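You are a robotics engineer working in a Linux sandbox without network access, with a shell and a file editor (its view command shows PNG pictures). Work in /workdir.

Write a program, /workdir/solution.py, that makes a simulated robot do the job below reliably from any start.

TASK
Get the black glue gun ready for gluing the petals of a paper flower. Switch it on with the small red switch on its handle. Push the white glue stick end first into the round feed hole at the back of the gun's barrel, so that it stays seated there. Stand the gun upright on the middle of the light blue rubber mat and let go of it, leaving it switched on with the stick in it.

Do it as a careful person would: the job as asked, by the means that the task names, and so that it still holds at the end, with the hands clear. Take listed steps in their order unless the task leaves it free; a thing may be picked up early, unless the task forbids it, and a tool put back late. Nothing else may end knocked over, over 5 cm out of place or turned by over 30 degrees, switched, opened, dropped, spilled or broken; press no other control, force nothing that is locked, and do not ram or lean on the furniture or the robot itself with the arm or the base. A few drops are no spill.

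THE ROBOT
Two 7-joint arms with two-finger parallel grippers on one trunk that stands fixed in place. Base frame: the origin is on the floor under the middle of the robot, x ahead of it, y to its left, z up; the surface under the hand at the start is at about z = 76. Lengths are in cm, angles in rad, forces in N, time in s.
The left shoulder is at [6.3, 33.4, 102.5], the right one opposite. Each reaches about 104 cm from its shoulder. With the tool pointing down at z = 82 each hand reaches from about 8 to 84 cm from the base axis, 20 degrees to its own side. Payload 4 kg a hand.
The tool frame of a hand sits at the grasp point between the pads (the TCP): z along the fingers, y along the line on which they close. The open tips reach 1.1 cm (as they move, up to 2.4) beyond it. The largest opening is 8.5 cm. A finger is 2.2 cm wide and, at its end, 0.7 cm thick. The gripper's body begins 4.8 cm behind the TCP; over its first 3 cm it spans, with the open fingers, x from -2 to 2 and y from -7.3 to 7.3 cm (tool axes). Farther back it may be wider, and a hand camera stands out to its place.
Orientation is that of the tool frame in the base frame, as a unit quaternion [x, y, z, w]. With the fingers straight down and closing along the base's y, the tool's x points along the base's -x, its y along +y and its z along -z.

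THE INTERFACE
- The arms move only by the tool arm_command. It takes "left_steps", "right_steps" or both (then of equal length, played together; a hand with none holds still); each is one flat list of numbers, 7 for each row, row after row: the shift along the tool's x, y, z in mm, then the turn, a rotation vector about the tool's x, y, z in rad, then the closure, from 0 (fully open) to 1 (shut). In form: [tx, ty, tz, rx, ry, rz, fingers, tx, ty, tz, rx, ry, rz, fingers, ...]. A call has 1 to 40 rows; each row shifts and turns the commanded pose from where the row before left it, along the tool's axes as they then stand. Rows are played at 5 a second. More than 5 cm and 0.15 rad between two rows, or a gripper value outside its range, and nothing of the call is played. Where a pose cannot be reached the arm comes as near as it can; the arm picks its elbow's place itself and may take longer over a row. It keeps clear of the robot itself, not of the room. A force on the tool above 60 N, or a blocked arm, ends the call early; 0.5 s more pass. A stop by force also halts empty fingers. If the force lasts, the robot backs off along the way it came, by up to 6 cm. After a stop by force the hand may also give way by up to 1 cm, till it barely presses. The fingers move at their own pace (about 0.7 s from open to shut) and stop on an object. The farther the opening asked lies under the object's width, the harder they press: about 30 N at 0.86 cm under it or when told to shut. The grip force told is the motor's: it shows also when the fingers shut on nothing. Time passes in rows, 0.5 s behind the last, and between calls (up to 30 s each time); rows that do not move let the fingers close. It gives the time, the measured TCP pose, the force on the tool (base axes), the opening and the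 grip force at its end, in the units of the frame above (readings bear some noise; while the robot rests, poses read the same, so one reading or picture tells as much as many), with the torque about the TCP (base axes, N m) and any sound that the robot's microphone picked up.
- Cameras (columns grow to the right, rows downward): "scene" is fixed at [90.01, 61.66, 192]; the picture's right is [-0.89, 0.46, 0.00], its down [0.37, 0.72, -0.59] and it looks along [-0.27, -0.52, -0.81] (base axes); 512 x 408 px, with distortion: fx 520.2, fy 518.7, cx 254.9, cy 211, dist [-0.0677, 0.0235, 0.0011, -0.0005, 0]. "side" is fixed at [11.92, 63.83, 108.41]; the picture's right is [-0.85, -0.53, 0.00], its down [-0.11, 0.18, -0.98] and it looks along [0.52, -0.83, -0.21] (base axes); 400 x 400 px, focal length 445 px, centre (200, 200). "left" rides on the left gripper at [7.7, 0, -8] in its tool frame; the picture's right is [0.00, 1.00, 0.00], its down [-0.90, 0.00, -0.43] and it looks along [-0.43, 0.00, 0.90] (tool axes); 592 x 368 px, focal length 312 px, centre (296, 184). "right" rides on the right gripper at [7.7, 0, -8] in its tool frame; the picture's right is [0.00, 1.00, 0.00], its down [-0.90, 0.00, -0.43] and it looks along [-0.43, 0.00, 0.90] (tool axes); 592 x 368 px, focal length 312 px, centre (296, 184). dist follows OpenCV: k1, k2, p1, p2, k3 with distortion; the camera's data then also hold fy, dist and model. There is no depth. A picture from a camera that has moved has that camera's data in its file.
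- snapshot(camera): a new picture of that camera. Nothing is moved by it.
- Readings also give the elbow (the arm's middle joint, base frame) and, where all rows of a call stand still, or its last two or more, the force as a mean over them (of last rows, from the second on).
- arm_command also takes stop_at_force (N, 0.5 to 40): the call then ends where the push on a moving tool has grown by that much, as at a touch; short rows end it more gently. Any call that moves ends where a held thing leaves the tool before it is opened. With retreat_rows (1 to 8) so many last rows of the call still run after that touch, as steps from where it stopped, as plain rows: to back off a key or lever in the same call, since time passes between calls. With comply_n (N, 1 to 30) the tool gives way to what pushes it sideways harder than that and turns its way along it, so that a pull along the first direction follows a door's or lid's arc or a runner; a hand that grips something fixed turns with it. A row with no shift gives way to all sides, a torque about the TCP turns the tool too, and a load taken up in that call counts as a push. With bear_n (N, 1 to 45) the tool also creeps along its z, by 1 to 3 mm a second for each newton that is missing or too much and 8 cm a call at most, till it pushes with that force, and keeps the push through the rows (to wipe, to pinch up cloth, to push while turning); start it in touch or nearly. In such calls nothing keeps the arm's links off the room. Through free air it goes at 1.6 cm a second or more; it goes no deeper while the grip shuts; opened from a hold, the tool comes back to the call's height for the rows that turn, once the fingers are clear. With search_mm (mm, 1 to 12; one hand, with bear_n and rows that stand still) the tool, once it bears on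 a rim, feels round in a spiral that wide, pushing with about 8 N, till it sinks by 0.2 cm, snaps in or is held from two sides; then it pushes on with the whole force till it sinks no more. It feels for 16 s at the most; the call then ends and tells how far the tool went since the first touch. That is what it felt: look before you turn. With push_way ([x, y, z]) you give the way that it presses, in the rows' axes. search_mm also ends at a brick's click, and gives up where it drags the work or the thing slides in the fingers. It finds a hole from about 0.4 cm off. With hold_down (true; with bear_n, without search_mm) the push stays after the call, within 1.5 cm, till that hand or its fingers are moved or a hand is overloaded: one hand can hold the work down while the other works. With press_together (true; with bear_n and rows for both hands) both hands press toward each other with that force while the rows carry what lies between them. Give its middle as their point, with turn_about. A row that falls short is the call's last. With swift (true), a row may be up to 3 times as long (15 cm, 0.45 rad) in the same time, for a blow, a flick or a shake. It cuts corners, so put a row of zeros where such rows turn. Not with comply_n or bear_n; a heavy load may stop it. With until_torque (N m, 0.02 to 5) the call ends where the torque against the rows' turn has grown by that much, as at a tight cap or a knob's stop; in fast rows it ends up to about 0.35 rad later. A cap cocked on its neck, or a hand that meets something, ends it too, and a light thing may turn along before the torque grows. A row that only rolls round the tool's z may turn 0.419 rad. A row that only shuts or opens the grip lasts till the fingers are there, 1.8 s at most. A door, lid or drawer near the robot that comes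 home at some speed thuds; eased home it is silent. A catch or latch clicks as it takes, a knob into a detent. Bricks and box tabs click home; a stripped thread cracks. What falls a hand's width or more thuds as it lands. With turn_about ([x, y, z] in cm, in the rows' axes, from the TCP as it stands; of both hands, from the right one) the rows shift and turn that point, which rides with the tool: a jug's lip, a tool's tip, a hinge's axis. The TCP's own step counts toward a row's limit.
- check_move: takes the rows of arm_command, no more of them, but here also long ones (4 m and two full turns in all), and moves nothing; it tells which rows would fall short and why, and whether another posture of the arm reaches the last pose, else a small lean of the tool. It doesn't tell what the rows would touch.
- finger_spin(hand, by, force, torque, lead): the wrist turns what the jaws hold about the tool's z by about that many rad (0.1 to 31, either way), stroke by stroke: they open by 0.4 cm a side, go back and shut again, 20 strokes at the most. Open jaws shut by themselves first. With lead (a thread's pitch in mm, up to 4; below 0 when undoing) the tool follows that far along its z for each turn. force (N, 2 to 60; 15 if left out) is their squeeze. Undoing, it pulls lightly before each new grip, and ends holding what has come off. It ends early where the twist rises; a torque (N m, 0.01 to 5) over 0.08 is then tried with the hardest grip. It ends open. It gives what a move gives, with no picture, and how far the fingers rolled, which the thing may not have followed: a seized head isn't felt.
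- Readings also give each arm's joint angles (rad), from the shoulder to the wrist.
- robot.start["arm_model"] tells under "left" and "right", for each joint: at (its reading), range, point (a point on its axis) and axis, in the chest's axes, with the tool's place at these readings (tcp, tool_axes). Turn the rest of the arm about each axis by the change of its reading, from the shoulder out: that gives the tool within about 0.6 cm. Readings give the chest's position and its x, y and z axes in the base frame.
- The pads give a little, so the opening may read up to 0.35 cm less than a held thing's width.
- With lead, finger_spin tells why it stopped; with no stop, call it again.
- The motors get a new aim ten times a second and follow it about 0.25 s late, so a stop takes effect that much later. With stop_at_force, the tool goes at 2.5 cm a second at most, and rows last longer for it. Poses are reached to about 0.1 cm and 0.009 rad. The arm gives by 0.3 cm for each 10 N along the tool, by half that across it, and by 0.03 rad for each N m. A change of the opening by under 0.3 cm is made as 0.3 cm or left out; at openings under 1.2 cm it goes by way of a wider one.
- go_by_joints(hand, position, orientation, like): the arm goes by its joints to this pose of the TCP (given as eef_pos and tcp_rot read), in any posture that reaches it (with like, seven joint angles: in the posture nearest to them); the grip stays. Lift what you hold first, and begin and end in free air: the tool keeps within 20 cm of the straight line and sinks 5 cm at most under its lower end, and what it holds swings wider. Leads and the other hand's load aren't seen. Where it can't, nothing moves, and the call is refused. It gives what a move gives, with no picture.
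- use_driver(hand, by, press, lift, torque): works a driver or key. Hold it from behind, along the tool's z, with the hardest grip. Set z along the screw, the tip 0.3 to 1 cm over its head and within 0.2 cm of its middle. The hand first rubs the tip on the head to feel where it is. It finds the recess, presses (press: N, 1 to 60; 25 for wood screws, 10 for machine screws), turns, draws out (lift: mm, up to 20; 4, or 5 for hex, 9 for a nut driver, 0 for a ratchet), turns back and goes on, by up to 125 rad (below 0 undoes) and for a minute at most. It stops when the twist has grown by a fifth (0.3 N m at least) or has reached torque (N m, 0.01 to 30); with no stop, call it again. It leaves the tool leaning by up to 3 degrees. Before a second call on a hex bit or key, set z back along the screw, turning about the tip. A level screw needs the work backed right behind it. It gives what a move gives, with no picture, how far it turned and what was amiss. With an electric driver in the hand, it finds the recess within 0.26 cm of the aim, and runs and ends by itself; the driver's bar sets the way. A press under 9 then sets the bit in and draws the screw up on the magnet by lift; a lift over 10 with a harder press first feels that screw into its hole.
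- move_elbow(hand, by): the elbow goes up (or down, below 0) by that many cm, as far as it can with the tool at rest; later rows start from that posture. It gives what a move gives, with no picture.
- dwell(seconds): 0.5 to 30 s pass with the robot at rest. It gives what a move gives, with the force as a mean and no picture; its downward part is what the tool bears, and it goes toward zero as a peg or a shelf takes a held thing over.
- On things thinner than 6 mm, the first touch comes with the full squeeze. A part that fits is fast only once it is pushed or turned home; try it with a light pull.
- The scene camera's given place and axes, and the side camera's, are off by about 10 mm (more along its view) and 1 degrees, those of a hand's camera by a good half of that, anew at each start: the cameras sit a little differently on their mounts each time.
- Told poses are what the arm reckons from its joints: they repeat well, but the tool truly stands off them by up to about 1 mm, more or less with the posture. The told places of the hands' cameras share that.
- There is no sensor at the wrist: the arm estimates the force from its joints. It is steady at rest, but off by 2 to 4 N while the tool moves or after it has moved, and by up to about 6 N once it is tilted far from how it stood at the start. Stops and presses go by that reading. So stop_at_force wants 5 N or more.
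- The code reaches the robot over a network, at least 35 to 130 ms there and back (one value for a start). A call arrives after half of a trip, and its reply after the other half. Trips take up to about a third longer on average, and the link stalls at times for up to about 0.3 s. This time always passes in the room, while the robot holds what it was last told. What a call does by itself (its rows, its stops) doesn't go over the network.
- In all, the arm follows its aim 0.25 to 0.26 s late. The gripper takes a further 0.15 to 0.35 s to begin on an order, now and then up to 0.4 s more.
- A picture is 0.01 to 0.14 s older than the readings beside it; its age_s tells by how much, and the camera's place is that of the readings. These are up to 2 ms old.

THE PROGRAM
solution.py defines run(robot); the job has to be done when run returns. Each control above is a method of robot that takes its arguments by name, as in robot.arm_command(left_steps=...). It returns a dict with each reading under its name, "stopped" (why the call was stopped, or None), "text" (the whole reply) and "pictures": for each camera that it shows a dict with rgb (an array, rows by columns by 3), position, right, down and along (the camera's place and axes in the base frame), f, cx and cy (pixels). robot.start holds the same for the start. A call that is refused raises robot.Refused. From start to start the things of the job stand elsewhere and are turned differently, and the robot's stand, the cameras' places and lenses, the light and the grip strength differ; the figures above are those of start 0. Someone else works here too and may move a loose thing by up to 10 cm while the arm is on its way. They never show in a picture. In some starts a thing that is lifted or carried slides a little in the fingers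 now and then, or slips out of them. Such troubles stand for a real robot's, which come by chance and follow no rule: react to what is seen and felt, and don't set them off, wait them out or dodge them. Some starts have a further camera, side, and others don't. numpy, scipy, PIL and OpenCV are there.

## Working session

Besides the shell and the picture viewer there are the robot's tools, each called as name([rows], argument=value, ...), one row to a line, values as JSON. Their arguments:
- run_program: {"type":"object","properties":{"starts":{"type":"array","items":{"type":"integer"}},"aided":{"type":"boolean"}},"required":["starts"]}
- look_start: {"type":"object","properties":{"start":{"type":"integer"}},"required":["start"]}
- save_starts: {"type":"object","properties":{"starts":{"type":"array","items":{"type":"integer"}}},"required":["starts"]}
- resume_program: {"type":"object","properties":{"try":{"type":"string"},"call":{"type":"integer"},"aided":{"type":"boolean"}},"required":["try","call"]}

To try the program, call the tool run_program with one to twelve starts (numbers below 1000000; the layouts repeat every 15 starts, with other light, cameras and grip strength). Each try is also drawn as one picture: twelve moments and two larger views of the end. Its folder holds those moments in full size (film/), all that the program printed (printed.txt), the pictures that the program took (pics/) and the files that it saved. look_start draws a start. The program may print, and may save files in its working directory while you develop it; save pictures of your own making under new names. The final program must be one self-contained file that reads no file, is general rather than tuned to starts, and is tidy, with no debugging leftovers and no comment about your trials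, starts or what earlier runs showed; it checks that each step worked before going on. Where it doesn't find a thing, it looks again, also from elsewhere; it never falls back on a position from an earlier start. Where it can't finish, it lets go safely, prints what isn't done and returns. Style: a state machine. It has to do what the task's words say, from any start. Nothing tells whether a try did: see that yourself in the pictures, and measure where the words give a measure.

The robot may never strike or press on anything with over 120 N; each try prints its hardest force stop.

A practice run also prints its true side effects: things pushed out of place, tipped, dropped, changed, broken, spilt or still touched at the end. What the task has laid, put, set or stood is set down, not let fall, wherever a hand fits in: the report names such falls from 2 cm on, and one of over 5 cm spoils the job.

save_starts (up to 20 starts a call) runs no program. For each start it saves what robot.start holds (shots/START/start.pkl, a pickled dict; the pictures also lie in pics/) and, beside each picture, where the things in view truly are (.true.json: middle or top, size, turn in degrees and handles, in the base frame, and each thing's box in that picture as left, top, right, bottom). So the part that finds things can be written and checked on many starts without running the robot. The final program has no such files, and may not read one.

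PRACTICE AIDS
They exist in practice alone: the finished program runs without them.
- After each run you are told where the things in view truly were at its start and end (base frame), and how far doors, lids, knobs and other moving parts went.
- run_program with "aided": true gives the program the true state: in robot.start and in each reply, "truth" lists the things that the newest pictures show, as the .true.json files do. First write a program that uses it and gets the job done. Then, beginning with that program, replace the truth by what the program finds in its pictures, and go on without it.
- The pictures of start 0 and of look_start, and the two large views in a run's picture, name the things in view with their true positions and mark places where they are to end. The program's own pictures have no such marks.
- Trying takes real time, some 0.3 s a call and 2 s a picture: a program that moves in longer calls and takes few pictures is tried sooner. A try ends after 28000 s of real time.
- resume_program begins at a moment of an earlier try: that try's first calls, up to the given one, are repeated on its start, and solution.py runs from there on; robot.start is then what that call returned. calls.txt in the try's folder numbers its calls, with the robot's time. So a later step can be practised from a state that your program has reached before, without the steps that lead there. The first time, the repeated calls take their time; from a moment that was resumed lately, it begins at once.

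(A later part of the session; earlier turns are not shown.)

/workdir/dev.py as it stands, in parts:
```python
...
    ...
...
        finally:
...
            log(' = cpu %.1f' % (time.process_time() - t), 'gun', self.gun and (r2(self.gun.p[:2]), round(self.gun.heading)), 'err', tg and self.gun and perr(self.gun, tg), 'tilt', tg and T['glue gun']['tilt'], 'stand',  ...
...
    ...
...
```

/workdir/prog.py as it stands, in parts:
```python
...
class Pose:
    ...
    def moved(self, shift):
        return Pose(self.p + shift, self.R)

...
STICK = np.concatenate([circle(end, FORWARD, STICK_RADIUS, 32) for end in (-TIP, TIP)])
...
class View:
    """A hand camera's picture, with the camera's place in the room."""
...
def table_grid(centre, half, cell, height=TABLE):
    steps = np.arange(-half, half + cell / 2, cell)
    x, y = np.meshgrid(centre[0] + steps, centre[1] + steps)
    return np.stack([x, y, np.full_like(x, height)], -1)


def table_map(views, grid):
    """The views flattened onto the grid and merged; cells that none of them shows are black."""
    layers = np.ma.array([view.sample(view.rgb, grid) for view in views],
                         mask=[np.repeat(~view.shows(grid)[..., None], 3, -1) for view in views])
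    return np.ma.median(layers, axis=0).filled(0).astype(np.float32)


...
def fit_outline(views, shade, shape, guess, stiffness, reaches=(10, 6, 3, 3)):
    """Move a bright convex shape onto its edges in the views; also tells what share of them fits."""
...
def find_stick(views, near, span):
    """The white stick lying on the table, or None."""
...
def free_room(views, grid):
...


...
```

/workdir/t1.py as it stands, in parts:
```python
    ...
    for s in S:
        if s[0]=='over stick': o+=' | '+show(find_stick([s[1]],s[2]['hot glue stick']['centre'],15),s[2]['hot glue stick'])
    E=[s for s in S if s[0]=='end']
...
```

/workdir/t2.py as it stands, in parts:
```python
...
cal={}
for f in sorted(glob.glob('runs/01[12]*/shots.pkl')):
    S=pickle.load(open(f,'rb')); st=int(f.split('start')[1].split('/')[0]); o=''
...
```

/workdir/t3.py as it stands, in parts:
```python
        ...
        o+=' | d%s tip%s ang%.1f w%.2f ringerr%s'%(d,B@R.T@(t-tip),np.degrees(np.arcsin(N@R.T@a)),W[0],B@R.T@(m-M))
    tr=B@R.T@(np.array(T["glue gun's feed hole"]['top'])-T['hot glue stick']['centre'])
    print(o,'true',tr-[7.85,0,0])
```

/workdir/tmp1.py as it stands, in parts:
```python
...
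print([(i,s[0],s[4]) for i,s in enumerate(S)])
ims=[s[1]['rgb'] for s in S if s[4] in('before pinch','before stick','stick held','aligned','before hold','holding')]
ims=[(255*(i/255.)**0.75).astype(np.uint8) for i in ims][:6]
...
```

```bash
    """For each cell of a 1 cm grid, its distance from the nearest thing that is not bare cloth."""
    colour = table_map(views, grid)
    bare = (colour.max(2) < 125) & (colour.max(2) > 0) & (colour[..., 0] < 1.25 * colour[..., 2] + 5)
    return cv2.distanceTransform(np.uint8(bare), cv2.DIST_L2, 5)


E
cat > src/c_arm.py <<'E'
# ---------------------------------------------------------------- the arms

OPEN = 8.5
CAMERA = Pose([7.7, 0, -8], frame([-0.43, 0, 0.903], ACROSS))
WRIST_BEHIND, WRIST_REACH = 31.0, 72.8
TRANSIT_HEIGHT, SWING_HEIGHT = 99.0, 107.0

Plan = namedtuple("Plan", "cost posture")


class Kinematics:
    """A model of one arm, to choose grasps and postures that it can follow."""

    def __init__(self, start, side):
        model = start["arm_model"][side]
        chest = Pose(start["chest position"], np.array(start["chest axes"]).T)
        self.outward = 1 if side == "left" else -1
        self.zero, self.limits = np.array(model["at"]), np.array(model["range"])
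        self.points, self.axes = chest.at(model["point"]), unit(model["axis"] @ chest.R.T)
        self.tool = chest @ Pose(model["tcp"], Rotation.from_matrix(np.array(model["tool_axes"]).T).as_matrix())
        self.shoulder = self.points[1]

    def forward(self, joints):
        """The tool's pose, and a point on and the direction of each joint's axis."""
        p, R, points, axes = np.zeros(3), np.eye(3), np.empty((7, 3)), np.empty((7, 3))
        for i in range(7):
            points[i], axes[i] = R @ self.points[i] + p, R @ self.axes[i]
            R = R @ rotmat(self.axes[i] * (joints[i] - self.zero[i]))
            p = points[i] - R @ self.points[i]
        return Pose(p, R) @ self.tool, points, axes

    def solve(self, goal, joints, rounds):
        low, high = self.limits[:, 0] + 0.1, self.limits[:, 1] - 0.1
        low[3] = 0.3
        for _ in range(rounds):
            tool, points, axes = self.forward(joints)
            error = np.r_[(goal.p - tool.p) / 30, rotvec(goal.R @ tool.R.T)]
            if np.linalg.norm(error) < 3e-3:
                return joints
            jacobian = np.vstack([np.cross(axes, tool.p - points).T / 30, axes.T])
            change = jacobian.T @ np.linalg.solve(jacobian @ jacobian.T + 0.003 * np.eye(6), error)
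            joints = np.clip(joints + change * min(1, 0.4 / np.abs(change).max()), low, high)
        return None

    def strain(self, joints):
        """Grows near a joint's limit, a stretched arm, a straight wrist and a low or inward elbow."""
        room = np.minimum(joints - self.limits[:, 0], self.limits[:, 1] - joints)
        elbow = self.forward(joints)[1][3]
        return (4 * (np.maximum(0, 0.6 - room) ** 2).sum() + 4 * max(0, 0.8 - joints[3]) ** 2
                + max(0, 0.3 - abs(joints[5])) + max(0, 120 - elbow[2]) / 30 + max(0, 20 - self.outward * elbow[1]) / 20)

    def worst_strain(self, joints, path):
        worst, pose = self.strain(joints), self.forward(joints)[0]
        for goal in path:
            for step in pose.steps_to(goal, 6, 0.25):
                after = self.solve(step, joints, 10)
                if after is None or np.abs(after - joints).max() > 0.7:
                    return np.inf
                joints, worst = after, max(worst, self.strain(after))
            pose = goal
        return worst

    def stretch(self, pose):
        return np.linalg.norm(pose.back(WRIST_BEHIND).p - self.shoulder)

    def plan(self, path, joints):
        """The easiest way to follow a path: from the present posture (None) or from a new one."""
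        if any(self.stretch(pose) > WRIST_REACH for pose in path):
            return Plan(np.inf, None)
        best = Plan(self.worst_strain(joints, path), None)
        for wrist, roll in product(((0, 1.3), (2.2, -1.3), (-2.2, -1.3)), (2, 0, -2)):
            posture = self.solve(path[0], np.array([0, 0.6, -0.8, 1.4, *wrist, roll]), 40) if best.cost > 0.7 else None
            if posture is not None:
                cost = self.worst_strain(posture, path[1:]) + 0.4 + 0.04 * np.abs(posture - joints).sum()
                best = min(best, Plan(cost, posture), key=lambda plan: plan.cost)
        return best


class Arm:
    """One arm with its gripper and its camera."""

    def __init__(self, robot, side):
        self.robot, self.side, self.reply = robot, side, robot.start
        self.model = Kinematics(robot.start, side)
        self.closure, self.parked = 0.0, False
        self.mount, self.gain = np.zeros(6), np.ones(3)

    @property
    def pose(self):
        return Pose(self.reply[self.side + "_eef_pos"], Rotation.from_quat(self.reply[self.side + "_tcp_rot"]).as_matrix())

    @property
    def joints(self):
        return np.array(self.reply[self.side + "_joint angles"])

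    @property
    def gap(self):
        return self.reply[self.side + "_finger_gap"]

    @property
    def holding(self):
        return self.closure == 1 and self.gap > 0.5

    def play(self, rows, **options):
        """Send rows, as many at a time as a call takes; returns why the arm stopped, if it did."""
        for first in range(0, len(rows), 40):
            steps = [float(value) for row in rows[first:first + 40] for value in (*row, self.closure)]
            self.reply = self.robot.arm_command(**{self.side + "_steps": steps}, **options)
            if self.reply["stopped"]:
                break
        return self.reply["stopped"]

    def rows_along(self, path, pace):
        rows, pose = [], self.pose
        for goal in path:
            for step in pose.steps_to(goal, pace, 0.045 + 0.022 * pace):
                rows.append([*10 * pose.local(step.p), *rotvec(pose.R.T @ step.R)])
                pose = step
        return rows

    def move(self, *path, pace=4.0):
        """Follow a path through free air, by so many cm a row."""
        self.parked = False
        stopped = self.play(self.rows_along(path, pace))
        if stopped:
            raise Setback(f"the {self.side} arm stopped: {stopped}")

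    def feel(self, goal, force, pace=0.5):
        """Go slowly toward a pose; tells whether a touch ended the move."""
        return bool(self.play(self.rows_along([goal], pace), stop_at_force=force))

    def grip(self, gap):
        self.closure = 1 - gap / OPEN
        self.play([np.zeros(6)])

    def raised(self, pose, height, reach=WRIST_REACH - 2):
        """A pose lifted to at least this height, and drawn toward the shoulder if that is too far."""
        pose = pose.moved(max(0, height - pose.p[2]) * UP)
        inward = unit((self.model.shoulder - pose.back(WRIST_BEHIND).p) * [1, 1, 0])
        return next((pose.moved(k * inward) for k in range(30) if self.model.stretch(pose.moved(k * inward)) < reach), pose)

    def plan(self, path):
        return self.model.plan([self.raised(path[0], TRANSIT_HEIGHT)] + path, self.joints)

    def travel(self, path):
        """Go over the work to a path's first pose, in a posture from which the rest can be followed."""
        plan = self.plan(path)
        if plan.cost == np.inf:
            raise Setback(f"the {self.side} arm cannot reach")
        if plan.posture is not None:
            self.move(self.raised(self.pose, SWING_HEIGHT, WRIST_REACH - 5))
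            high = self.raised(path[0], SWING_HEIGHT, WRIST_REACH - 5)
            self.reply = self.robot.go_by_joints(hand=self.side, position=high.p.tolist(), like=plan.posture.tolist(),
                                                 orientation=Rotation.from_matrix(high.R).as_quat().tolist())
        self.move(self.raised(self.pose, TRANSIT_HEIGHT), self.raised(path[0], TRANSIT_HEIGHT), path[0])

    def park(self):
        if not self.parked:
            aside = Pose([38, 40 * self.model.outward, 108], frame(-UP, self.pose.R[:, 1]))
            self.move(self.raised(self.pose, TRANSIT_HEIGHT), aside)
            self.parked = True

    def picture(self):
        return View(self.robot.snapshot(camera=self.side)["pictures"][self.side], self.gap, self.mount, self.gain)

    def look(self, aim, azimuth, elevation, distance, roll=0):
        """A picture of a point from a direction; from farther off where the arm cannot get so near."""
        toward_eye = spin(UP, azimuth) @ spin(ACROSS, -elevation) @ FORWARD
        axes = frame(-toward_eye, spin(UP, roll) @ ACROSS)
        hand = Pose(aim + distance * toward_eye, axes) @ CAMERA.inverse()
        drawn_in = self.raised(hand, TABLE + 18)
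        axes = frame(aim - drawn_in.at(CAMERA.p), axes[:, 1])
        self.travel([self.raised(Pose(drawn_in.at(CAMERA.p), axes) @ CAMERA.inverse(), TABLE + 18)])
        return self.picture()


E
cat > src/d_job.py <<'E'
# ---------------------------------------------------------------- the job

# Views (azimuth, elevation, distance, roll) that calibrate the right camera; the left mirrors them.
CALIBRATION_VIEWS = ((180, 65, 48, -10), (180, 65, 31, -10), (225, 55, 38, -25),
                     (180, 42, 42, -20), (125, 58, 35, -35), (120, 80, 36, -65))
SEARCH_AIMS = ((80, -12), (60, 0), (75, 20), (70, -32))
WORK_AIM, WORK_HEADING = np.array([54.0, 0.0, TABLE]), 90
STANDOFF, LIFT = 10.0, 4.0
GUN_WIDTHS, STICK_WIDTHS = (2.5, 3.6), (0.7, 1.4)
LAMP_LIT = 170
MAT_TOLERANCE = 1.0
# Where the stick's tip is tried, across and above the measured middle of the feed hole.
PROBES = ((0, 0), (0, 0.12), (0, -0.12), (0.12, 0), (-0.12, 0), (0.12, 0.2), (-0.12, 0.2), (0.12, -0.2), (-0.12, -0.2))


class State(Enum):
    SURVEY = auto()
    SEARCH = auto()
    INSPECT = auto()
    STAGE = auto()
    SWITCH = auto()
    PICK = auto()
    HOLD = auto()
    FEED = auto()
    PLACE = auto()
    RECOVER = auto()
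    DONE = auto()


class Job:
    """The state machine: each state's method does one step and returns the next state."""

    def __init__(self, robot):
        self.robot = robot
        self.left, self.right = Arm(robot, "left"), Arm(robot, "right")
        self.visits = Counter()
        self.grid, self.room = table_grid((65, 0), 45, 1), None
        self.gun = self.stick = self.mat = None
        self.grasp_on_stick = self.stick_rest = None
        self.switched = self.loaded = self.placed = False
        self.clicked = self.fed = False
        self.lift = 0.0

    def run(self):
        steps = {State.SURVEY: (self.survey, 3), State.SEARCH: (self.search, 8), State.INSPECT: (self.inspect, 30),
                 State.STAGE: (self.stage, 8), State.SWITCH: (self.switch, 6), State.PICK: (self.pick, 8),
                 State.HOLD: (self.hold, 8), State.FEED: (self.feed, 6), State.PLACE: (self.place, 8),
                 State.RECOVER: (self.recover, 20)}
        state = State.SURVEY
        while state is not State.DONE and self.visits[state] < steps[state][1]:
            self.visits[state] += 1
            try:
                state = steps[state][0]()
            except (Setback, self.robot.Refused) as trouble:
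                print(f"{state.name.lower()}: {trouble}")
                state = State.RECOVER
        self.finish()

    def alone(self, arm):
        """The given arm, with the other one out of its way."""
        (self.left if arm is self.right else self.right).park()
        return arm

    # ------------------------------------------------------------ looking

    def survey(self):
        """Calibrate both cameras on the cloth, and map the table."""
        views = []
        for arm in (self.left, self.right):
            mirror = -arm.model.outward
            aim = np.array([60, -mirror * (24 - 6 * self.visits[State.SURVEY]), TABLE])
            own = [self.alone(arm).look(aim, mirror * azimuth, elevation, distance, mirror * roll)
                   for azimuth, elevation, distance, roll in CALIBRATION_VIEWS]
            arm.mount, arm.gain = calibrate(own, aim)
            views += own
        self.room = free_room(views, self.grid)
        self.stick, self.mat = find_stick(views, (65, 0), 36), find_mat(views, (65, 0), 45)
        return State.SEARCH

    def overview(self, aim):
        """Pictures of the table around a point, from well above it."""
        arm = self.alone(self.left if aim[1] > 10 else self.right)
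        aim = np.array([aim[0], aim[1], TABLE])
        return [arm.look(aim, azimuth, 52, 46) for azimuth in (150, 180, 210)]

    def look_around(self, find, last, name):
        """Find a flat thing near its last place, or else anywhere on the table."""
        for aim in ([] if last is None else [last.p]) + list(SEARCH_AIMS):
            found = find(self.overview(aim), aim, 30)
            if found is not None:
                return found
        raise Setback(f"the {name} is not in sight")

    def search(self):
        """Find the gun roughly, first near its last place."""
        aim = SEARCH_AIMS[(self.visits[State.SEARCH] - 1) % len(SEARCH_AIMS)] if self.gun is None else self.gun.p
        views = self.overview(aim)
        fits = [fit for fit in (fit_gun(views, guess) for guess in gun_guesses(views)) if fit.kinds >= 2]
        self.gun = upright(max(fits, key=lambda fit: fit.found - fit.missing).pose) if fits else None
        return State.INSPECT if fits else State.SEARCH

    def inspect(self):
        """Measure the gun from close by, see how far the job has got, and choose the next step."""
        arm = self.alone(self.left if self.fed or self.gun.p[1] > 12 else self.right)
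        aim = self.gun.at(6 * UP)
        azimuth = bearing(np.array([6, 12 * arm.model.outward, 0]) - aim)
        views = [arm.look(aim, azimuth + turn, 50, 31 if self.fed else 28) for turn in (-38, 0, 38)]
        fits = [fit_gun(views, guess) for guess in [self.gun] + gun_guesses(views, 2)]
        fit = max(fits, key=lambda fit: fit.found - fit.missing)
        if fit.kinds < 3 or fit.found < max(5, 2 * fit.missing):
            self.gun = None if self.visits[State.SEARCH] % 2 == 0 else self.gun
            return State.SEARCH
        moved, self.gun = apart(fit.pose, self.gun), upright(fit.pose)
        if moved > 6:
            return State.INSPECT
        if self.visits[State.SWITCH] and not self.switched:
            self.switched = lamp_glow(views, fit.pose) > LAMP_LIT
        if self.fed:
            self.fed = self.loaded = self.stick_depth(views, fit.pose) > SEAT_DEPTH - 0.6
        if self.loaded:
            self.mat = find_mat(views, self.gun.p, 20) if self.visits[State.PLACE] else self.mat
            self.placed = self.mat is not None and np.linalg.norm((self.mat.p - self.gun.p)[:2]) < MAT_TOLERANCE
            return State.DONE if self.placed else State.PLACE
        if self.stick is None:
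            self.stick = self.look_around(find_stick, None, "stick")
        if not self.workable(self.gun, 25, 1.0):
            return State.STAGE
        return State.PICK if self.switched else State.SWITCH

    @staticmethod
    def stick_depth(views, gun):
        """How deep the stick sits in the feed hole; minus infinity if it is not there."""
        guess = gun @ fed(SEAT_DEPTH / 2) @ Pose(TIP, spin(ACROSS, -6)) @ Pose(SEAT_DEPTH / 2 * FORWARD - TIP)
        outer_part = STICK - (STICK[:, :1] > 0) * (SEAT_DEPTH + 1) * FORWARD
        stick, share = fit_outline(views, View.whiteness, outer_part, guess, [0.2, 1, 1, 100, 3, 3])
        return (gun @ MOUTH).local(stick.at(TIP))[0] if share > 0.4 else -np.inf

    # ------------------------------------------------------------ carrying the gun

    def approach(self, arm, grasp, gap, onward=()):
        """Bring the open hand astride the gun, after a last look that the gun is still there."""
        hand = self.gun @ grasp
        arm.grip(gap)
        arm.travel([hand.back(STANDOFF), hand, *onward])
        if not gun_is_at(arm.picture(), self.gun):
            raise Setback("the gun is no longer where it was")
        if arm.feel(hand, 10):
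            raise Setback("the hand met something on its way to the gun")

    def take_gun(self, arm, grasp, onward=()):
        self.approach(arm, grasp, 6.5, onward)
        arm.grip(0)
        if not GUN_WIDTHS[0] < arm.gap < GUN_WIDTHS[1]:
            raise Setback("the fingers did not close on the gun")

    def let_go(self, arm):
        """Open the fingers gently and draw them back."""
        if arm.closure == 1:
            arm.grip(arm.gap + 0.8 if arm.gap > 0.5 else 3)
        arm.grip(min(arm.gap + 2.5, 6.5))
        arm.move(arm.pose.back(STANDOFF))

    def set_down(self, arm, rest):
        """Lower what the hand holds; a touch well above the table has to repeat to count."""
        if arm.feel(rest, 5) and arm.pose.p[2] > rest.p[2] + 0.8:
            arm.feel(rest, 6)
        self.let_go(arm)

    def carry(self, goals, grasps):
        """Carry the gun to the cheapest goal, with whichever hand and grasp make that easiest.

        Each goal is (cost, pose). The gun is never turned in a way that winds up its cord.
        """
        best, options = np.inf, product(goals, enumerate(grasps), (self.right, self.left))
        for (price, goal), (rank, grasp), arm in sorted(options, key=lambda o: o[0][0] + 0.08 * o[1][0]):
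            if price + 0.08 * rank + 0.5 > best:
                break
            turn = wrapped(goal.heading, -120) - wrapped(self.gun.heading, -120)
            path = [level(self.gun.p + t * (goal.p - self.gun.p), self.gun.heading + t * turn, TABLE + LIFT) @ grasp
                    for t in np.linspace(0, 1, int(abs(turn) / 17) + 3)]
            start, rest = self.gun @ grasp, (goal @ grasp).moved(0.1 * UP)
            cost = price + 0.08 * rank + arm.plan([start.back(STANDOFF), start, *path, rest, rest.back(STANDOFF)]).cost
            if cost < best:
                best, choice = cost, (arm, grasp, path, goal, rest)
        if best == np.inf:
            raise Setback("no hand can carry the gun there")
        arm, grasp, path, goal, rest = choice
        self.take_gun(self.alone(arm), grasp, [*path, rest, rest.back(STANDOFF)])
        self.lift = LIFT
        arm.move(*path, pace=1.2)
        if not arm.holding:
            raise Setback("the gun slipped out of the fingers")
        self.lift, self.gun = 0.0, upright(goal)
        self.set_down(arm, rest)

    def workable(self, gun, slack, margin):
        """Whether both hands can work on the gun there, with room to pick up the stick."""
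        handy = abs(wrapped(gun.heading - WORK_HEADING)) < slack and (np.abs(gun.p - WORK_AIM) < [17, 20, 1]).all()
        return handy and any(self.stick_grasps(gun, margin))

    def stage(self):
        """Stand the gun on bare cloth where both hands can work on it."""
        spots = []
        for x, y in product(range(-14, 13, 2), range(-16, 9, 2)):
            spot = level(WORK_AIM + [x, y, 0], WORK_HEADING)
            footprint = spot.at(np.linspace(-11 * FORWARD, 11 * FORWARD, 12)) - self.grid[0, 0]
            cramped = max(0, 7 - pixels_at(self.room, footprint[None, :, :2]).min())
            spots.append((np.hypot(x, 0.5 * y) + 8 * cramped, spot))
        ranked = (spot for _, spot in sorted(spots, key=lambda entry: entry[0]))
        spot = next((spot for spot in ranked if self.workable(spot, 1, 3.0)), None)
        if spot is None:
            raise Setback("there is no room to work on the gun")
        turn = wrapped(WORK_HEADING, -120) - wrapped(self.gun.heading, -120)
        goals = [(0, spot), (3, level(spot.p, self.gun.heading + 0.55 * turn))]
        self.carry(goals, HANDLE_GRASPS[:4] + BARREL_GRASPS[:4] + HANDLE_GRASPS[4:] + BARREL_GRASPS[4:])
        return State.INSPECT

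    def place(self):
        """Stand the gun on the middle of the mat, near a diagonal so that both its feet are on it."""
        self.mat = self.look_around(find_mat, self.mat, "mat")
        goals = []
        for heading in range(50, 161, 10):
            askew = abs(abs(wrapped(heading - self.mat.heading, -90, 180)) - bearing(MAT_SIZE))
            goals.append((askew / 15 + abs(heading - 95) / 60, level(self.mat.p, heading, TABLE + MAT_THICKNESS)))
        self.carry(goals, BARREL_GRASPS)
        return State.INSPECT

    # ------------------------------------------------------------ switching on

    def switch(self):
        """Pinch the handle over the rocker's raised end."""
        arm = self.alone(self.right)
        self.approach(arm, PINCHES[(self.visits[State.SWITCH] - 1) % len(PINCHES)], 5)
        arm.grip(3)
        self.clicked |= "click" in arm.reply["text"]
        self.let_go(arm)
        return State.INSPECT

    # ------------------------------------------------------------ loading the stick

    def stick_grasps(self, gun, margin):
        """Hand poses on the lying stick that are in reach and clear of the gun, the best first.

        A stick that lies too far off is taken askew; it swings into line as the fingers close.
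        """
        toward_gun = gun.heading + wrapped(self.stick.heading - gun.heading, -90, 180)
        for askew, end in product((0, -20, 20, -40, 40), (0, 180)):
            hand = level(self.stick.p, toward_gun + end + askew, self.stick.p[2]) @ STICK_GRASP
            poses = (hand, hand.back(4), hand.back(8), hand.moved(6 * UP))
            if all(self.right.model.stretch(pose) < WRIST_REACH and clearance(pose, gun) > margin for pose in poses):
                yield hand

    def held_stick(self):
        """Measure how the stick lies in the right hand; it may have slid."""
        view = self.right.picture()
        guess = self.right.pose @ self.grasp_on_stick.inverse()
        stick, share = fit_outline([view], View.whiteness, STICK, guess, [0.3, 3, 0.5, 100, 3, 30])
        if not self.right.holding or share < 0.5:
            raise Setback("the stick is not held as it should be")
        self.grasp_on_stick = stick.inverse() @ self.right.pose

    def pick(self):
        """Pick up the stick and bring it behind the feed hole."""
        arm = self.alone(self.right)
        arm.grip(OPEN)
        view = arm.look(self.stick.p, 200, 72, 26)
        self.stick = find_stick([view], self.stick.p, 18) or self.look_around(find_stick, self.stick, "stick")
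        self.stick = fit_lying_stick([view], self.stick) or self.stick
        ready = self.gun @ fed(-7) @ STICK_GRASP
        for hand in self.stick_grasps(self.gun, 1.0):
            lifted = [hand.moved(5 * UP), arm.raised(hand, TRANSIT_HEIGHT - 3), ready]
            path = [hand.back(8), hand, *lifted, self.gun @ fed(SEAT_DEPTH) @ STICK_GRASP]
            if arm.plan(path).cost < np.inf:
                break
        else:
            return State.STAGE
        arm.grip(4)
        arm.travel(path)
        seen = fit_lying_stick([arm.picture()], self.stick)
        if seen is None or np.linalg.norm(seen.p - self.stick.p) > 0.7:
            raise Setback("the stick is no longer where it was")
        arm.feel(hand.moved(0.5 * UP), 10)
        arm.feel(hand, 10, pace=0.2)
        arm.grip(0)
        self.grasp_on_stick, self.stick_rest = STICK_GRASP, hand
        if not STICK_WIDTHS[0] < arm.gap < STICK_WIDTHS[1]:
            raise Setback("the fingers did not close on the stick")
        arm.move(*lifted, pace=2)
        self.held_stick()
        return State.HOLD

    def hold(self):
        """Steady the gun by its barrel with the left hand."""
        self.take_gun(self.left, BARREL_GRASPS[0])
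        return State.FEED

    def feed(self):
        """Find the feed hole with the hand that holds the stick, and push the stick home."""
        arm, views = self.right, []
        for aside in (-4.5, 4.5):
            arm.move(self.gun @ fed(-1.5, aside, 4.8) @ self.grasp_on_stick, pace=2)
            views.append(arm.picture())
        mouth, share = fit_outline(views, View.redness, RING, self.gun @ MOUTH, [0.5, 0.5, 0.5, 100, 100, 100])
        gun = self.gun.moved(mouth.p - self.gun.at(MOUTH.p))
        arm.move(gun @ fed(-3, 0, 3) @ self.grasp_on_stick, gun @ fed(-3) @ self.grasp_on_stick, pace=2)
        if share < 0.4:
            raise Setback("the feed hole is not in sight")

        def depth():
            return (gun @ MOUTH).local((arm.pose @ self.grasp_on_stick.inverse()).at(TIP))[0]

        for aside, above in PROBES:
            self.held_stick()
            for k in (-1.0, -0.7, -0.5):
                arm.move(gun @ fed(k, aside, above) @ self.grasp_on_stick, pace=0.5)
            arm.feel(gun @ fed(1.3, aside, above) @ self.grasp_on_stick, 5, pace=0.1)
            if depth() > 0.8:
                break
            arm.move(gun @ fed(-1.5, aside, above) @ self.grasp_on_stick, pace=0.5)
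        else:
            raise Setback("the stick did not find the feed hole")
        for force in (7, 12):
            if depth() < SEAT_DEPTH - 0.2:
                arm.feel(arm.pose.moved(gun.R @ BORE * (SEAT_DEPTH + 0.6 - depth())), force, pace=0.15)
        self.fed, self.stick_rest = True, None
        self.let_go(arm)
        arm.park()
        self.let_go(self.left)
        return State.INSPECT

    # ------------------------------------------------------------ setbacks and the end

    def recover(self):
        """Put down whatever is held, free both hands and look at the work anew."""
        if self.right.holding and self.stick_rest is not None:
            rest, self.stick_rest = self.stick_rest, None
            self.right.move(self.right.raised(self.right.pose, TRANSIT_HEIGHT), self.right.raised(rest, TRANSIT_HEIGHT),
                            rest.moved(5 * UP), pace=2)
            self.set_down(self.right, rest)
        for arm in (self.right, self.left):
            if arm.holding and self.lift:
                self.set_down(arm, arm.pose.moved(-self.lift * UP))
            elif arm.pose.p[2] < TABLE + 18 or arm.closure == 1:
                self.let_go(arm)
        self.lift = 0.0
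        if self.room is None:
            return State.SURVEY
        return State.SEARCH if self.gun is None else State.INSPECT

    def finish(self):
        try:
            self.recover()
            self.right.park()
            self.left.park()
        except (Setback, self.robot.Refused) as trouble:
            print(f"The hands may not be clear: {trouble}")
        steps = {"switching the gun on": self.switched, "seating the stick": self.loaded,
                 "standing the gun on the mat": self.placed}
        undone = [name for name, done in steps.items() if not done]
        print("Not done: " + ", ".join(undone) if undone else "The glue gun is on, loaded and standing on its mat.")


def run(robot):
    Job(robot).run()
E
cat > dev.py <<'E'


# ================= development wrapper (logging only) =================
import io, pickle, sys, traceback, time
LOG = []; SHOTS = []; TRUTH = {}; CUR = {'state': '', 'calls': 0, 'job': None, 'clock': 0}
def log(*a): LOG.append(' '.join(str(x) for x in a))
def r2(v): return '[' + ' '.join('%.2f' % x for x in np.ravel(v)) + ']'
class Proxy:
    def __init__(s, r): s.r = r; s.start = r.start; s.Refused = r.Refused; s.last = r.start; s.note(r.start)
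    def note(s, rep):
        for t in rep.get('truth') or []: TRUTH[t['name']] = t
    def __getattr__(s, name):
        def call(**k):
            CUR['calls'] += 1
            rep = getattr(s.r, name)(**k); s.note(rep)
            if name == 'snapshot':
                c = k['camera']; job = CUR['job']; arm = getattr(job, c, None)
                SHOTS.append(dict(cam=c, pic=rep['pictures'][c], truth=dict(TRUTH), state=CUR['state'], call=CUR['calls'], gap=arm and arm.gap, mount=arm and arm.mount, gain=arm and arm.gain, hand=arm and (arm.pose.p, arm.pose.R), gun=job.gun and (job.gun.p, job.gun.R)))
                log('   #%d snap %d %s' % (CUR['calls'], len(SHOTS) - 1, c))
            else:
                h = k.get('hand') or ('left' if 'left_steps' in k else 'right'); s.last = rep; CUR['clock'] = rep['clock']
                extra = [l[:110] for l in rep['text'].split('\n') if not l.startswith(('clock', 'left_', 'right_', 'chest', 'left joints', 'right joints'))]
                log('   #%d %.1f %s %s' % (CUR['calls'], rep['clock'], h[0], 'JOINTS' if name != 'arm_command' else 'n%d' % (len(k[h + '_steps']) // 7)), k.get('stop_at_force', ''), r2(rep[h + '_eef_pos']), 'F', rep[h + '_ft_force'], 'gap', rep[h + '_finger_gap'], ('STOP ' + rep['stopped'][:40]) if rep['stopped'] else '', *extra)
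            return rep
        return call
def true_gun():
    g = TRUTH.get('glue gun')
    return g and level(g['centre'], g['yaw'] + 90)
def perr(a, t): return '%s %s' % (r2(t.local(a.at(5 * UP)) - 5 * UP), r2(np.degrees(rotvec(t.R.T @ a.R))))
def wrap_state(name):
    f = getattr(Job, name)
    def g(self):
        CUR['state'] = name; t = time.process_time(); log('==', name, 'call', CUR['calls'], 't %.0f' % CUR['clock'])
        try: return f(self)
        except Exception as e: log('!! ', name, repr(e)[:200]); raise
        finally:
            tg = true_gun(); T = TRUTH
            log(' = cpu %.1f' % (time.process_time() - t), 'gun', self.gun and (r2(self.gun.p[:2]), round(self.gun.heading)), 'err', tg and self.gun and perr(self.gun, tg), 'tilt', tg and T['glue gun']['tilt'], 'stand', T.get('wire stand', {}).get('now'), 'on', self.switched, 'loaded', self.loaded,
                'stick', self.stick and r2([*self.stick.p[:2], self.stick.heading]), 'mat', self.mat and r2([*self.mat.p[:2], self.mat.heading]))
    setattr(Job, name, g)
for n in 'survey search inspect stage switch pick hold feed place recover'.split(): wrap_state(n)
def wrap_fn(name, show):
    f = globals()[name]
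    def g(*a, **k):
        r = f(*a, **k); log('  .', name, show(r, *a)); return r
    globals()[name] = g
wrap_fn('fit_gun', lambda r, *a: '%s %.0f found %d missing %d kinds %d %s' % (r2(r.pose.p), r.pose.heading, r.found, r.missing, r.kinds, perr(r.pose, true_gun()) if true_gun() else ''))
wrap_fn('fit_outline', lambda r, v, sh, shape, guess, *a: '%s share %.2f shift %s turn %s at %s' % (sh.__name__, r[1], r2(guess.local(r[0].p)), r2(np.degrees(rotvec(guess.R.T @ r[0].R))), r2(r[0].p)))
wrap_fn('lamp_glow', lambda r, *a: r)
wrap_fn('calibrate', lambda r, *a: r2(r[0][:3]) + r2(np.degrees(r[0][3:])) + r2(r[1]))
wrap_fn('gun_is_at', lambda r, v, g: (r, [(s.name, s.pixel is not None and round(float(np.linalg.norm(v.project(g.at(s.point)) - s.pixel) / v.scale(g.at(s.point))), 2)) for s in sightings(v, g, 0.8)]))
wrap_fn('find_mat', lambda r, *a: r and r2([*r.p[:2], r.heading]))
wrap_fn('find_stick', lambda r, *a: r and r2([*r.p[:2], r.heading]))
def run(robot):
    job = CUR['job'] = Job(Proxy(robot))
    try: job.run()
    except Exception: log(traceback.format_exc()); print('CRASH', traceback.format_exc()[-300:])
    finally:
        log('END t %.0f' % CUR['clock'], dict((k.name, v) for k, v in job.visits.items()))
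        open('log.txt', 'w').write('\n'.join(LOG) + '\n'); pickle.dump(SHOTS, open('shots.pkl', 'wb'))
E
cat > mk.sh <<'E'
cd /workdir; cat src/a_geometry.py src/b_vision.py src/c_arm.py src/d_job.py > prog.py
if [ "$1" = final ]; then cp prog.py solution.py; else cat prog.py dev.py > solution.py; fi
python3 -c "import solution" && wc -l prog.py
E
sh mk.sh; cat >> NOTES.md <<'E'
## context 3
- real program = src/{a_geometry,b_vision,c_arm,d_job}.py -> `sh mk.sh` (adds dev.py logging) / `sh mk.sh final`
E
```

```text
1067 prog.py
```

```bash
cd /workdir; cat > off1.py <<'E'
import pickle,glob,time
from prog import *
cal=pickle.load(open('cal.pkl','rb'))
ims=[]
for f in sorted(glob.glob('runs/01[12]*/shots.pkl')):
    st=int(f.split('start')[1].split('/')[0]); S=pickle.load(open(f,'rb')); T={}; sv=[]
    for s in S:
        for t in s[2] or []: T[t['name']]=t
        if s[0]=='scene': continue
        v=View(s[1],s[3][s[0]+'_finger_gap'],cal[st,s[0]][0][:6],cal[st,s[0]][1])
        if s[4]=='survey': sv.append(v)
        if s[4] in('over stick','before stick'):
            c=np.array(T['hot glue stick']['centre']); g=find_stick([v],c,18)
            r=g and fit_outline([v],View.whiteness,STICK,g.moved([0.3,-0.3,0]),[0.2,0.2,50,100,200,1])
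            print(st,s[4],g and (g.p-c).round(2),g and ((r[0].p-c).round(2),round(r[0].heading,1),round(r[1],2)),T['hot glue stick']['yaw'])
    grid=table_grid((65,0),45,1); room=free_room(sv,grid); m=table_map(sv,grid)
    im=np.hstack([m,np.repeat(np.clip(room*25,0,255)[...,None],3,2)]).astype(np.uint8); ims.append(cv2.resize(im,None,fx=2.5,fy=2.5,interpolation=0))
while len(ims)%4: ims.append(ims[0]*0)
cv2.imwrite('v/m.png',np.vstack([np.hstack(ims[i:i+4]) for i in range(0,len(ims),4)])[...,::-1])
E
python3 off1.py
```

```text
9 over stick [-0.05 -0.05  0.05] (array([-0.06, -0.1 ,  0.05]), np.float64(89.9), np.float64(1.0)) 0.0
9 before stick [-0.06 -0.    0.05] (array([-0.05, -0.13,  0.06]), np.float64(89.7), np.float64(1.0)) 0.0
1 over stick [0.05 0.05 0.05] (array([0.04, 0.03, 0.06]), np.float64(89.9), np.float64(1.0)) 0.0
1 before stick [0.   0.2  0.05] (array([0.05, 0.04, 0.08]), np.float64(89.8), np.float64(1.0)) 0.0
10 over stick [0.2  0.05 0.05] (array([0.21, 0.03, 0.06]), np.float64(90.0), np.float64(1.0)) 0.0
10 before stick [0.3  0.1  0.05] (array([ 0.27, -0.01,  0.09]), np.float64(89.9), np.float64(1.0)) 0.0
12 over stick [-0.1   0.05  0.05] (array([-0.11, -0.03,  0.06]), np.float64(89.8), np.float64(1.0)) 0.0
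12 before stick [-0.1   0.1   0.05] (array([-0.09, -0.03,  0.1 ]), np.float64(89.8), np.float64(1.0)) 0.0
13 over stick [0.   0.15 0.05] (array([-0.01,  0.08,  0.06]), np.float64(90.0), np.float64(1.0)) 0.0
13 before stick [0.1  0.2  0.05] (array([0.06, 0.06, 0.06]), np.float64(90.0), np.float64(1.0)) 0.0
14 over stick [ 0.05 -0.1   0.05] (array([ 0.05, -0.14,  0.06]), np.float64(89.9), np.float64(1.0)) 0.0
14 before stick [ 0.1  -0.    0.05] (array([ 0.06, -0.12,  0.15]), np.float64(89.8), np.float64(1.0)) 0.0
2 over stick [-0.25  0.25  0.05] (array([-0.22,  0.16,  0.05]), np.float64(90.3), np.float64(1.0)) 0.0
2 before stick [-0.2   0.2   0.05] (array([-0.22,  0.11,  0.03]), np.float64(90.2), np.float64(1.0)) 0.0
20 over stick [0.   0.   0.05] (array([-0.02, -0.04,  0.05]), np.float64(89.9), np.float64(1.0)) 0.0
20 before stick [0.   0.05 0.05] (array([ 0.01, -0.01,  0.04]), np.float64(89.9), np.float64(1.0)) 0.0
21 over stick [ 0.14 -0.15  0.05] (array([ 0.14, -0.18,  0.05]), np.float64(89.8), np.float64(1.0)) 0.0
21 before stick [ 0.1  -0.1   0.05] (array([ 0.16, -0.18, -0.09]), np.float64(89.8), np.float64(1.0)) 0.0
3 over stick [-0.15  0.2   0.05] (array([-0.14,  0.12,  0.06]), np.float64(90.2), np.float64(1.0)) 0.0
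3 before stick [-0.05  0.2   0.05] (array([-0.06,  0.06,  0.11]), np.float64(90.2), np.float64(1.0)) 0.0
5 over stick [0.15 0.1  0.05] (array([0.17, 0.01, 0.06]), np.float64(90.0), np.float64(1.0)) 0.0
5 before stick [0.2  0.1  0.05] (array([0.21, 0.04, 0.08]), np.float64(90.0), np.float64(1.0)) 0.0
7 over stick [-0.2   0.1   0.05] (array([-0.21, -0.  ,  0.06]), np.float64(90.0), np.float64(1.0)) 0.0
7 before stick [-0.2   0.15  0.05] (array([-0.19,  0.04,  0.06]), np.float64(90.0), np.float64(1.0)) 0.0
8 over stick [0.05 0.   0.05] (array([ 0.05, -0.08,  0.06]), np.float64(90.1), np.float64(1.0)) 0.0
8 before stick [0.   0.   0.05] (array([-0.02, -0.07,  0.06]), np.float64(90.1), np.float64(1.0)) 0.0
```

View /workdir/v/m.png

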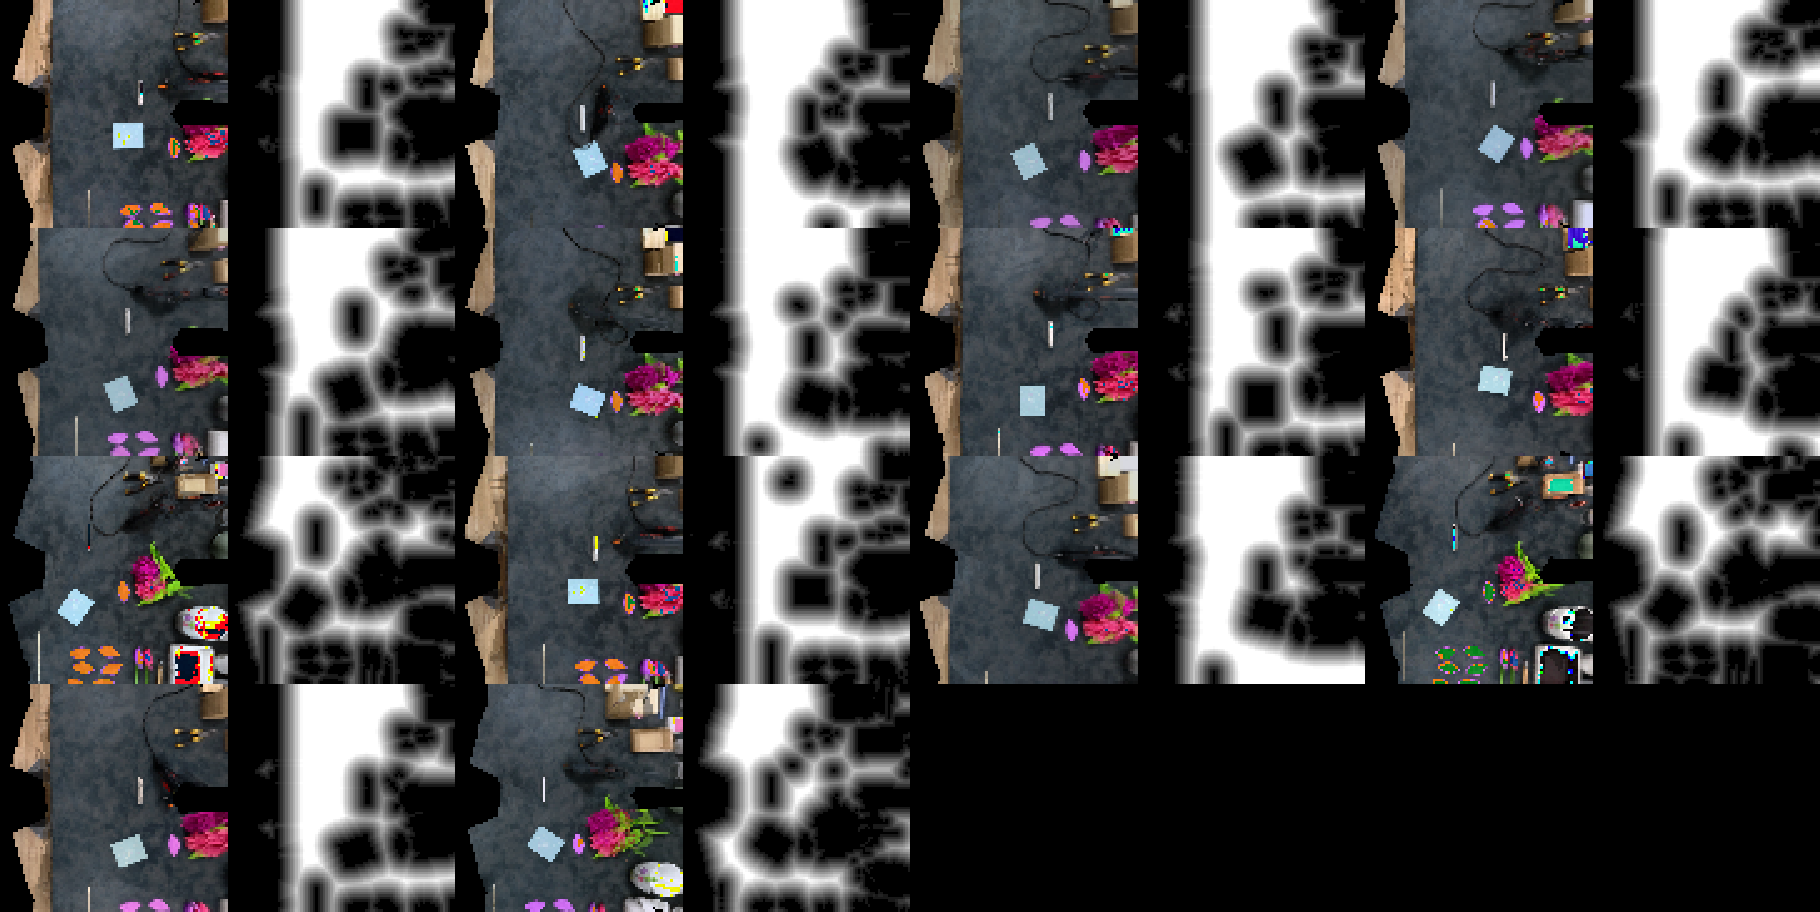

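run_program(starts=[2,0], aided=true)

```text
start 2: the program ran to its end; ended at 313 s after 154 calls; force stops 0; side effects: none; picture: runs/014_start2/film.png
truly, at the start (base frame, cm): glue gun switch middle [73.3, -9.3, 79.7], turned to -12.0 degrees (shut -12.0, open 12.0); hot glue stick middle [75.0, 2.0, 76.5], turned 0.0 degrees; glue gun's feed hole top [80.1, -9.8, 84.8], turned -80.0 degrees; glue gun middle [77.5, -10.2, 82.1], turned -80.0 degrees; silicone drip mat middle [71.5, 15.1, 76.1], turned 100.0 degrees
truly, at the end (base frame, cm): glue gun switch middle [74.5, 11.8, 79.8], turned to 12.0 degrees (shut -12.0, open 12.0); hot glue stick middle [73.3, 15.2, 88.1], turned 64.0 degrees; glue gun's feed hole top [69.7, 16.7, 84.9], turned 61.0 degrees; glue gun middle [71.8, 15.3, 82.2], turned 61.0 degrees; silicone drip mat middle [71.5, 15.1, 76.1], turned 100.0 degrees; bamboo skewer middle [55.0, 50.0, 76.1], turned -90.0 degrees
truly, parts that move: glue gun switch turns from -12 (shut) to 12 (open) degrees: -12 at the start, -12 to 12 on the way, 12 at the end; glue gun trigger turns from 0 (shut) to 18 (open) degrees: -0 at the start, -0 to -0 on the way, -0 at the end; wire stand turns from 0 (shut) to 95 (open) degrees: 0.8 at the start, 0 to 3.2 on the way, 2.6 at the end; pliers handle turns from 0 (shut) to 24 (open) degrees: 12 at the start, 12 to 12 on the way, 12 at the end
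The glue gun is on, loaded and standing on its mat.

start 0: the program ran to its end; ended at 335 s after 158 calls; force stops 0; side effects: none; picture: runs/014_start0/film.png
truly, at the start (base frame, cm): hot glue stick middle [60.0, -8.0, 76.5], turned 0.0 degrees; glue gun's feed hole top [83.3, -14.6, 84.8], turned -64.0 degrees; glue gun middle [81.1, -15.7, 82.1], turned -64.0 degrees; silicone drip mat middle [56.3, 19.8, 76.1], turned 65.0 degrees; glue gun cord middle [66.5, -48.1, 76.8]; long-nose pliers middle [81.8, -31.0, 76.7], turned -4.0 degrees; pliers handle middle [79.5, -27.6, 76.7], turned to 12.0 degrees (shut 0.0, open 24.0)
truly, at the end (base frame, cm): glue gun switch middle [56.3, 15.1, 79.8], turned to 12.0 degrees (shut -12.0, open 12.0); hot glue stick middle [57.4, 18.4, 88.1], turned 20.0 degrees; glue gun's feed hole top [55.9, 22.0, 84.9], turned 20.0 degrees; glue gun middle [56.6, 19.5, 82.2], turned 20.0 degrees; silicone drip mat middle [56.3, 19.8, 76.1], turned 65.0 degrees; bamboo skewer middle [40.0, 40.0, 76.1], turned -90.0 degrees; crepe petal middle [56.7, 38.2, 76.1], its own corners [[54.1, 37.0, 76.2], [58.1, 36.1, 76.2], [58.7, 39.7, 76.2], [54.6, 40.2, 76.1]], 100% lying open; crepe petal middle [57.8, 44.2, 76.2], its own corners [[55.8, 42.2, 76.2], [59.8, 42.8, 76.1], [59.1, 46.2, 76.1], [55.2, 45.3, 76.2]], 100% lying open; crepe petal middle [55.4, 51.2, 76.1], its own corners [[54.1, 48.7, 76.2], [57.7, 50.4, 76.2], [56.0, 53.6, 76.2], [52.6, 51.5, 76.2]], 100% lying open; wire stand middle [54.1, 25.7, 76.7], turned to 13.1 degrees (shut 0.0, open 95.0); glue gun trigger middle [55.9, 21.1, 79.6], turned to -0.0 degrees (shut 0.0, open 18.0); glue gun cord middle [63.4, -33.5, 76.8]; crepe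 petal middle [59.2, 57.7, 76.1], its own corners [[56.7, 56.4, 76.2], [60.7, 55.8, 76.2], [61.1, 59.2, 76.2], [57.0, 59.5, 76.1]], 100% lying open; crepe petal middle [67.9, 37.8, 76.2], its own corners [[66.0, 35.7, 76.2], [70.0, 36.5, 76.1], [69.1, 39.9, 76.1], [65.2, 38.7, 76.2]], 100% lying open; crepe petal middle [66.3, 50.6, 76.1], its own corners [[64.1, 48.8, 76.2], [68.2, 48.9, 76.2], [67.8, 52.5, 76.2], [63.8, 52.0, 76.1]], 100% lying open; crepe petal middle [69.2, 44.4, 76.1], its own corners [[66.5, 43.6, 76.2], [70.3, 42.1, 76.2], [71.4, 45.6, 76.2], [67.4, 46.6, 76.2]], 100% lying open
truly, parts that move: pliers handle turns from 0 (shut) to 24 (open) degrees: 12 at the start, 12 to 12 on the way, 12 at the end; glue gun switch turns from -12 (shut) to 12 (open) degrees: -12 at the start, -12 to 12 on the way, 12 at the end; glue gun trigger turns from 0 (shut) to 18 (open) degrees: -0 at the start, -0 to -0 on the way, -0 at the end; wire stand turns from 0 (shut) to 95 (open) degrees: 0.7 at the start, 0.7 to 13.1 on the way, 13.1 at the end
The glue gun is on, loaded and standing on its mat.
```

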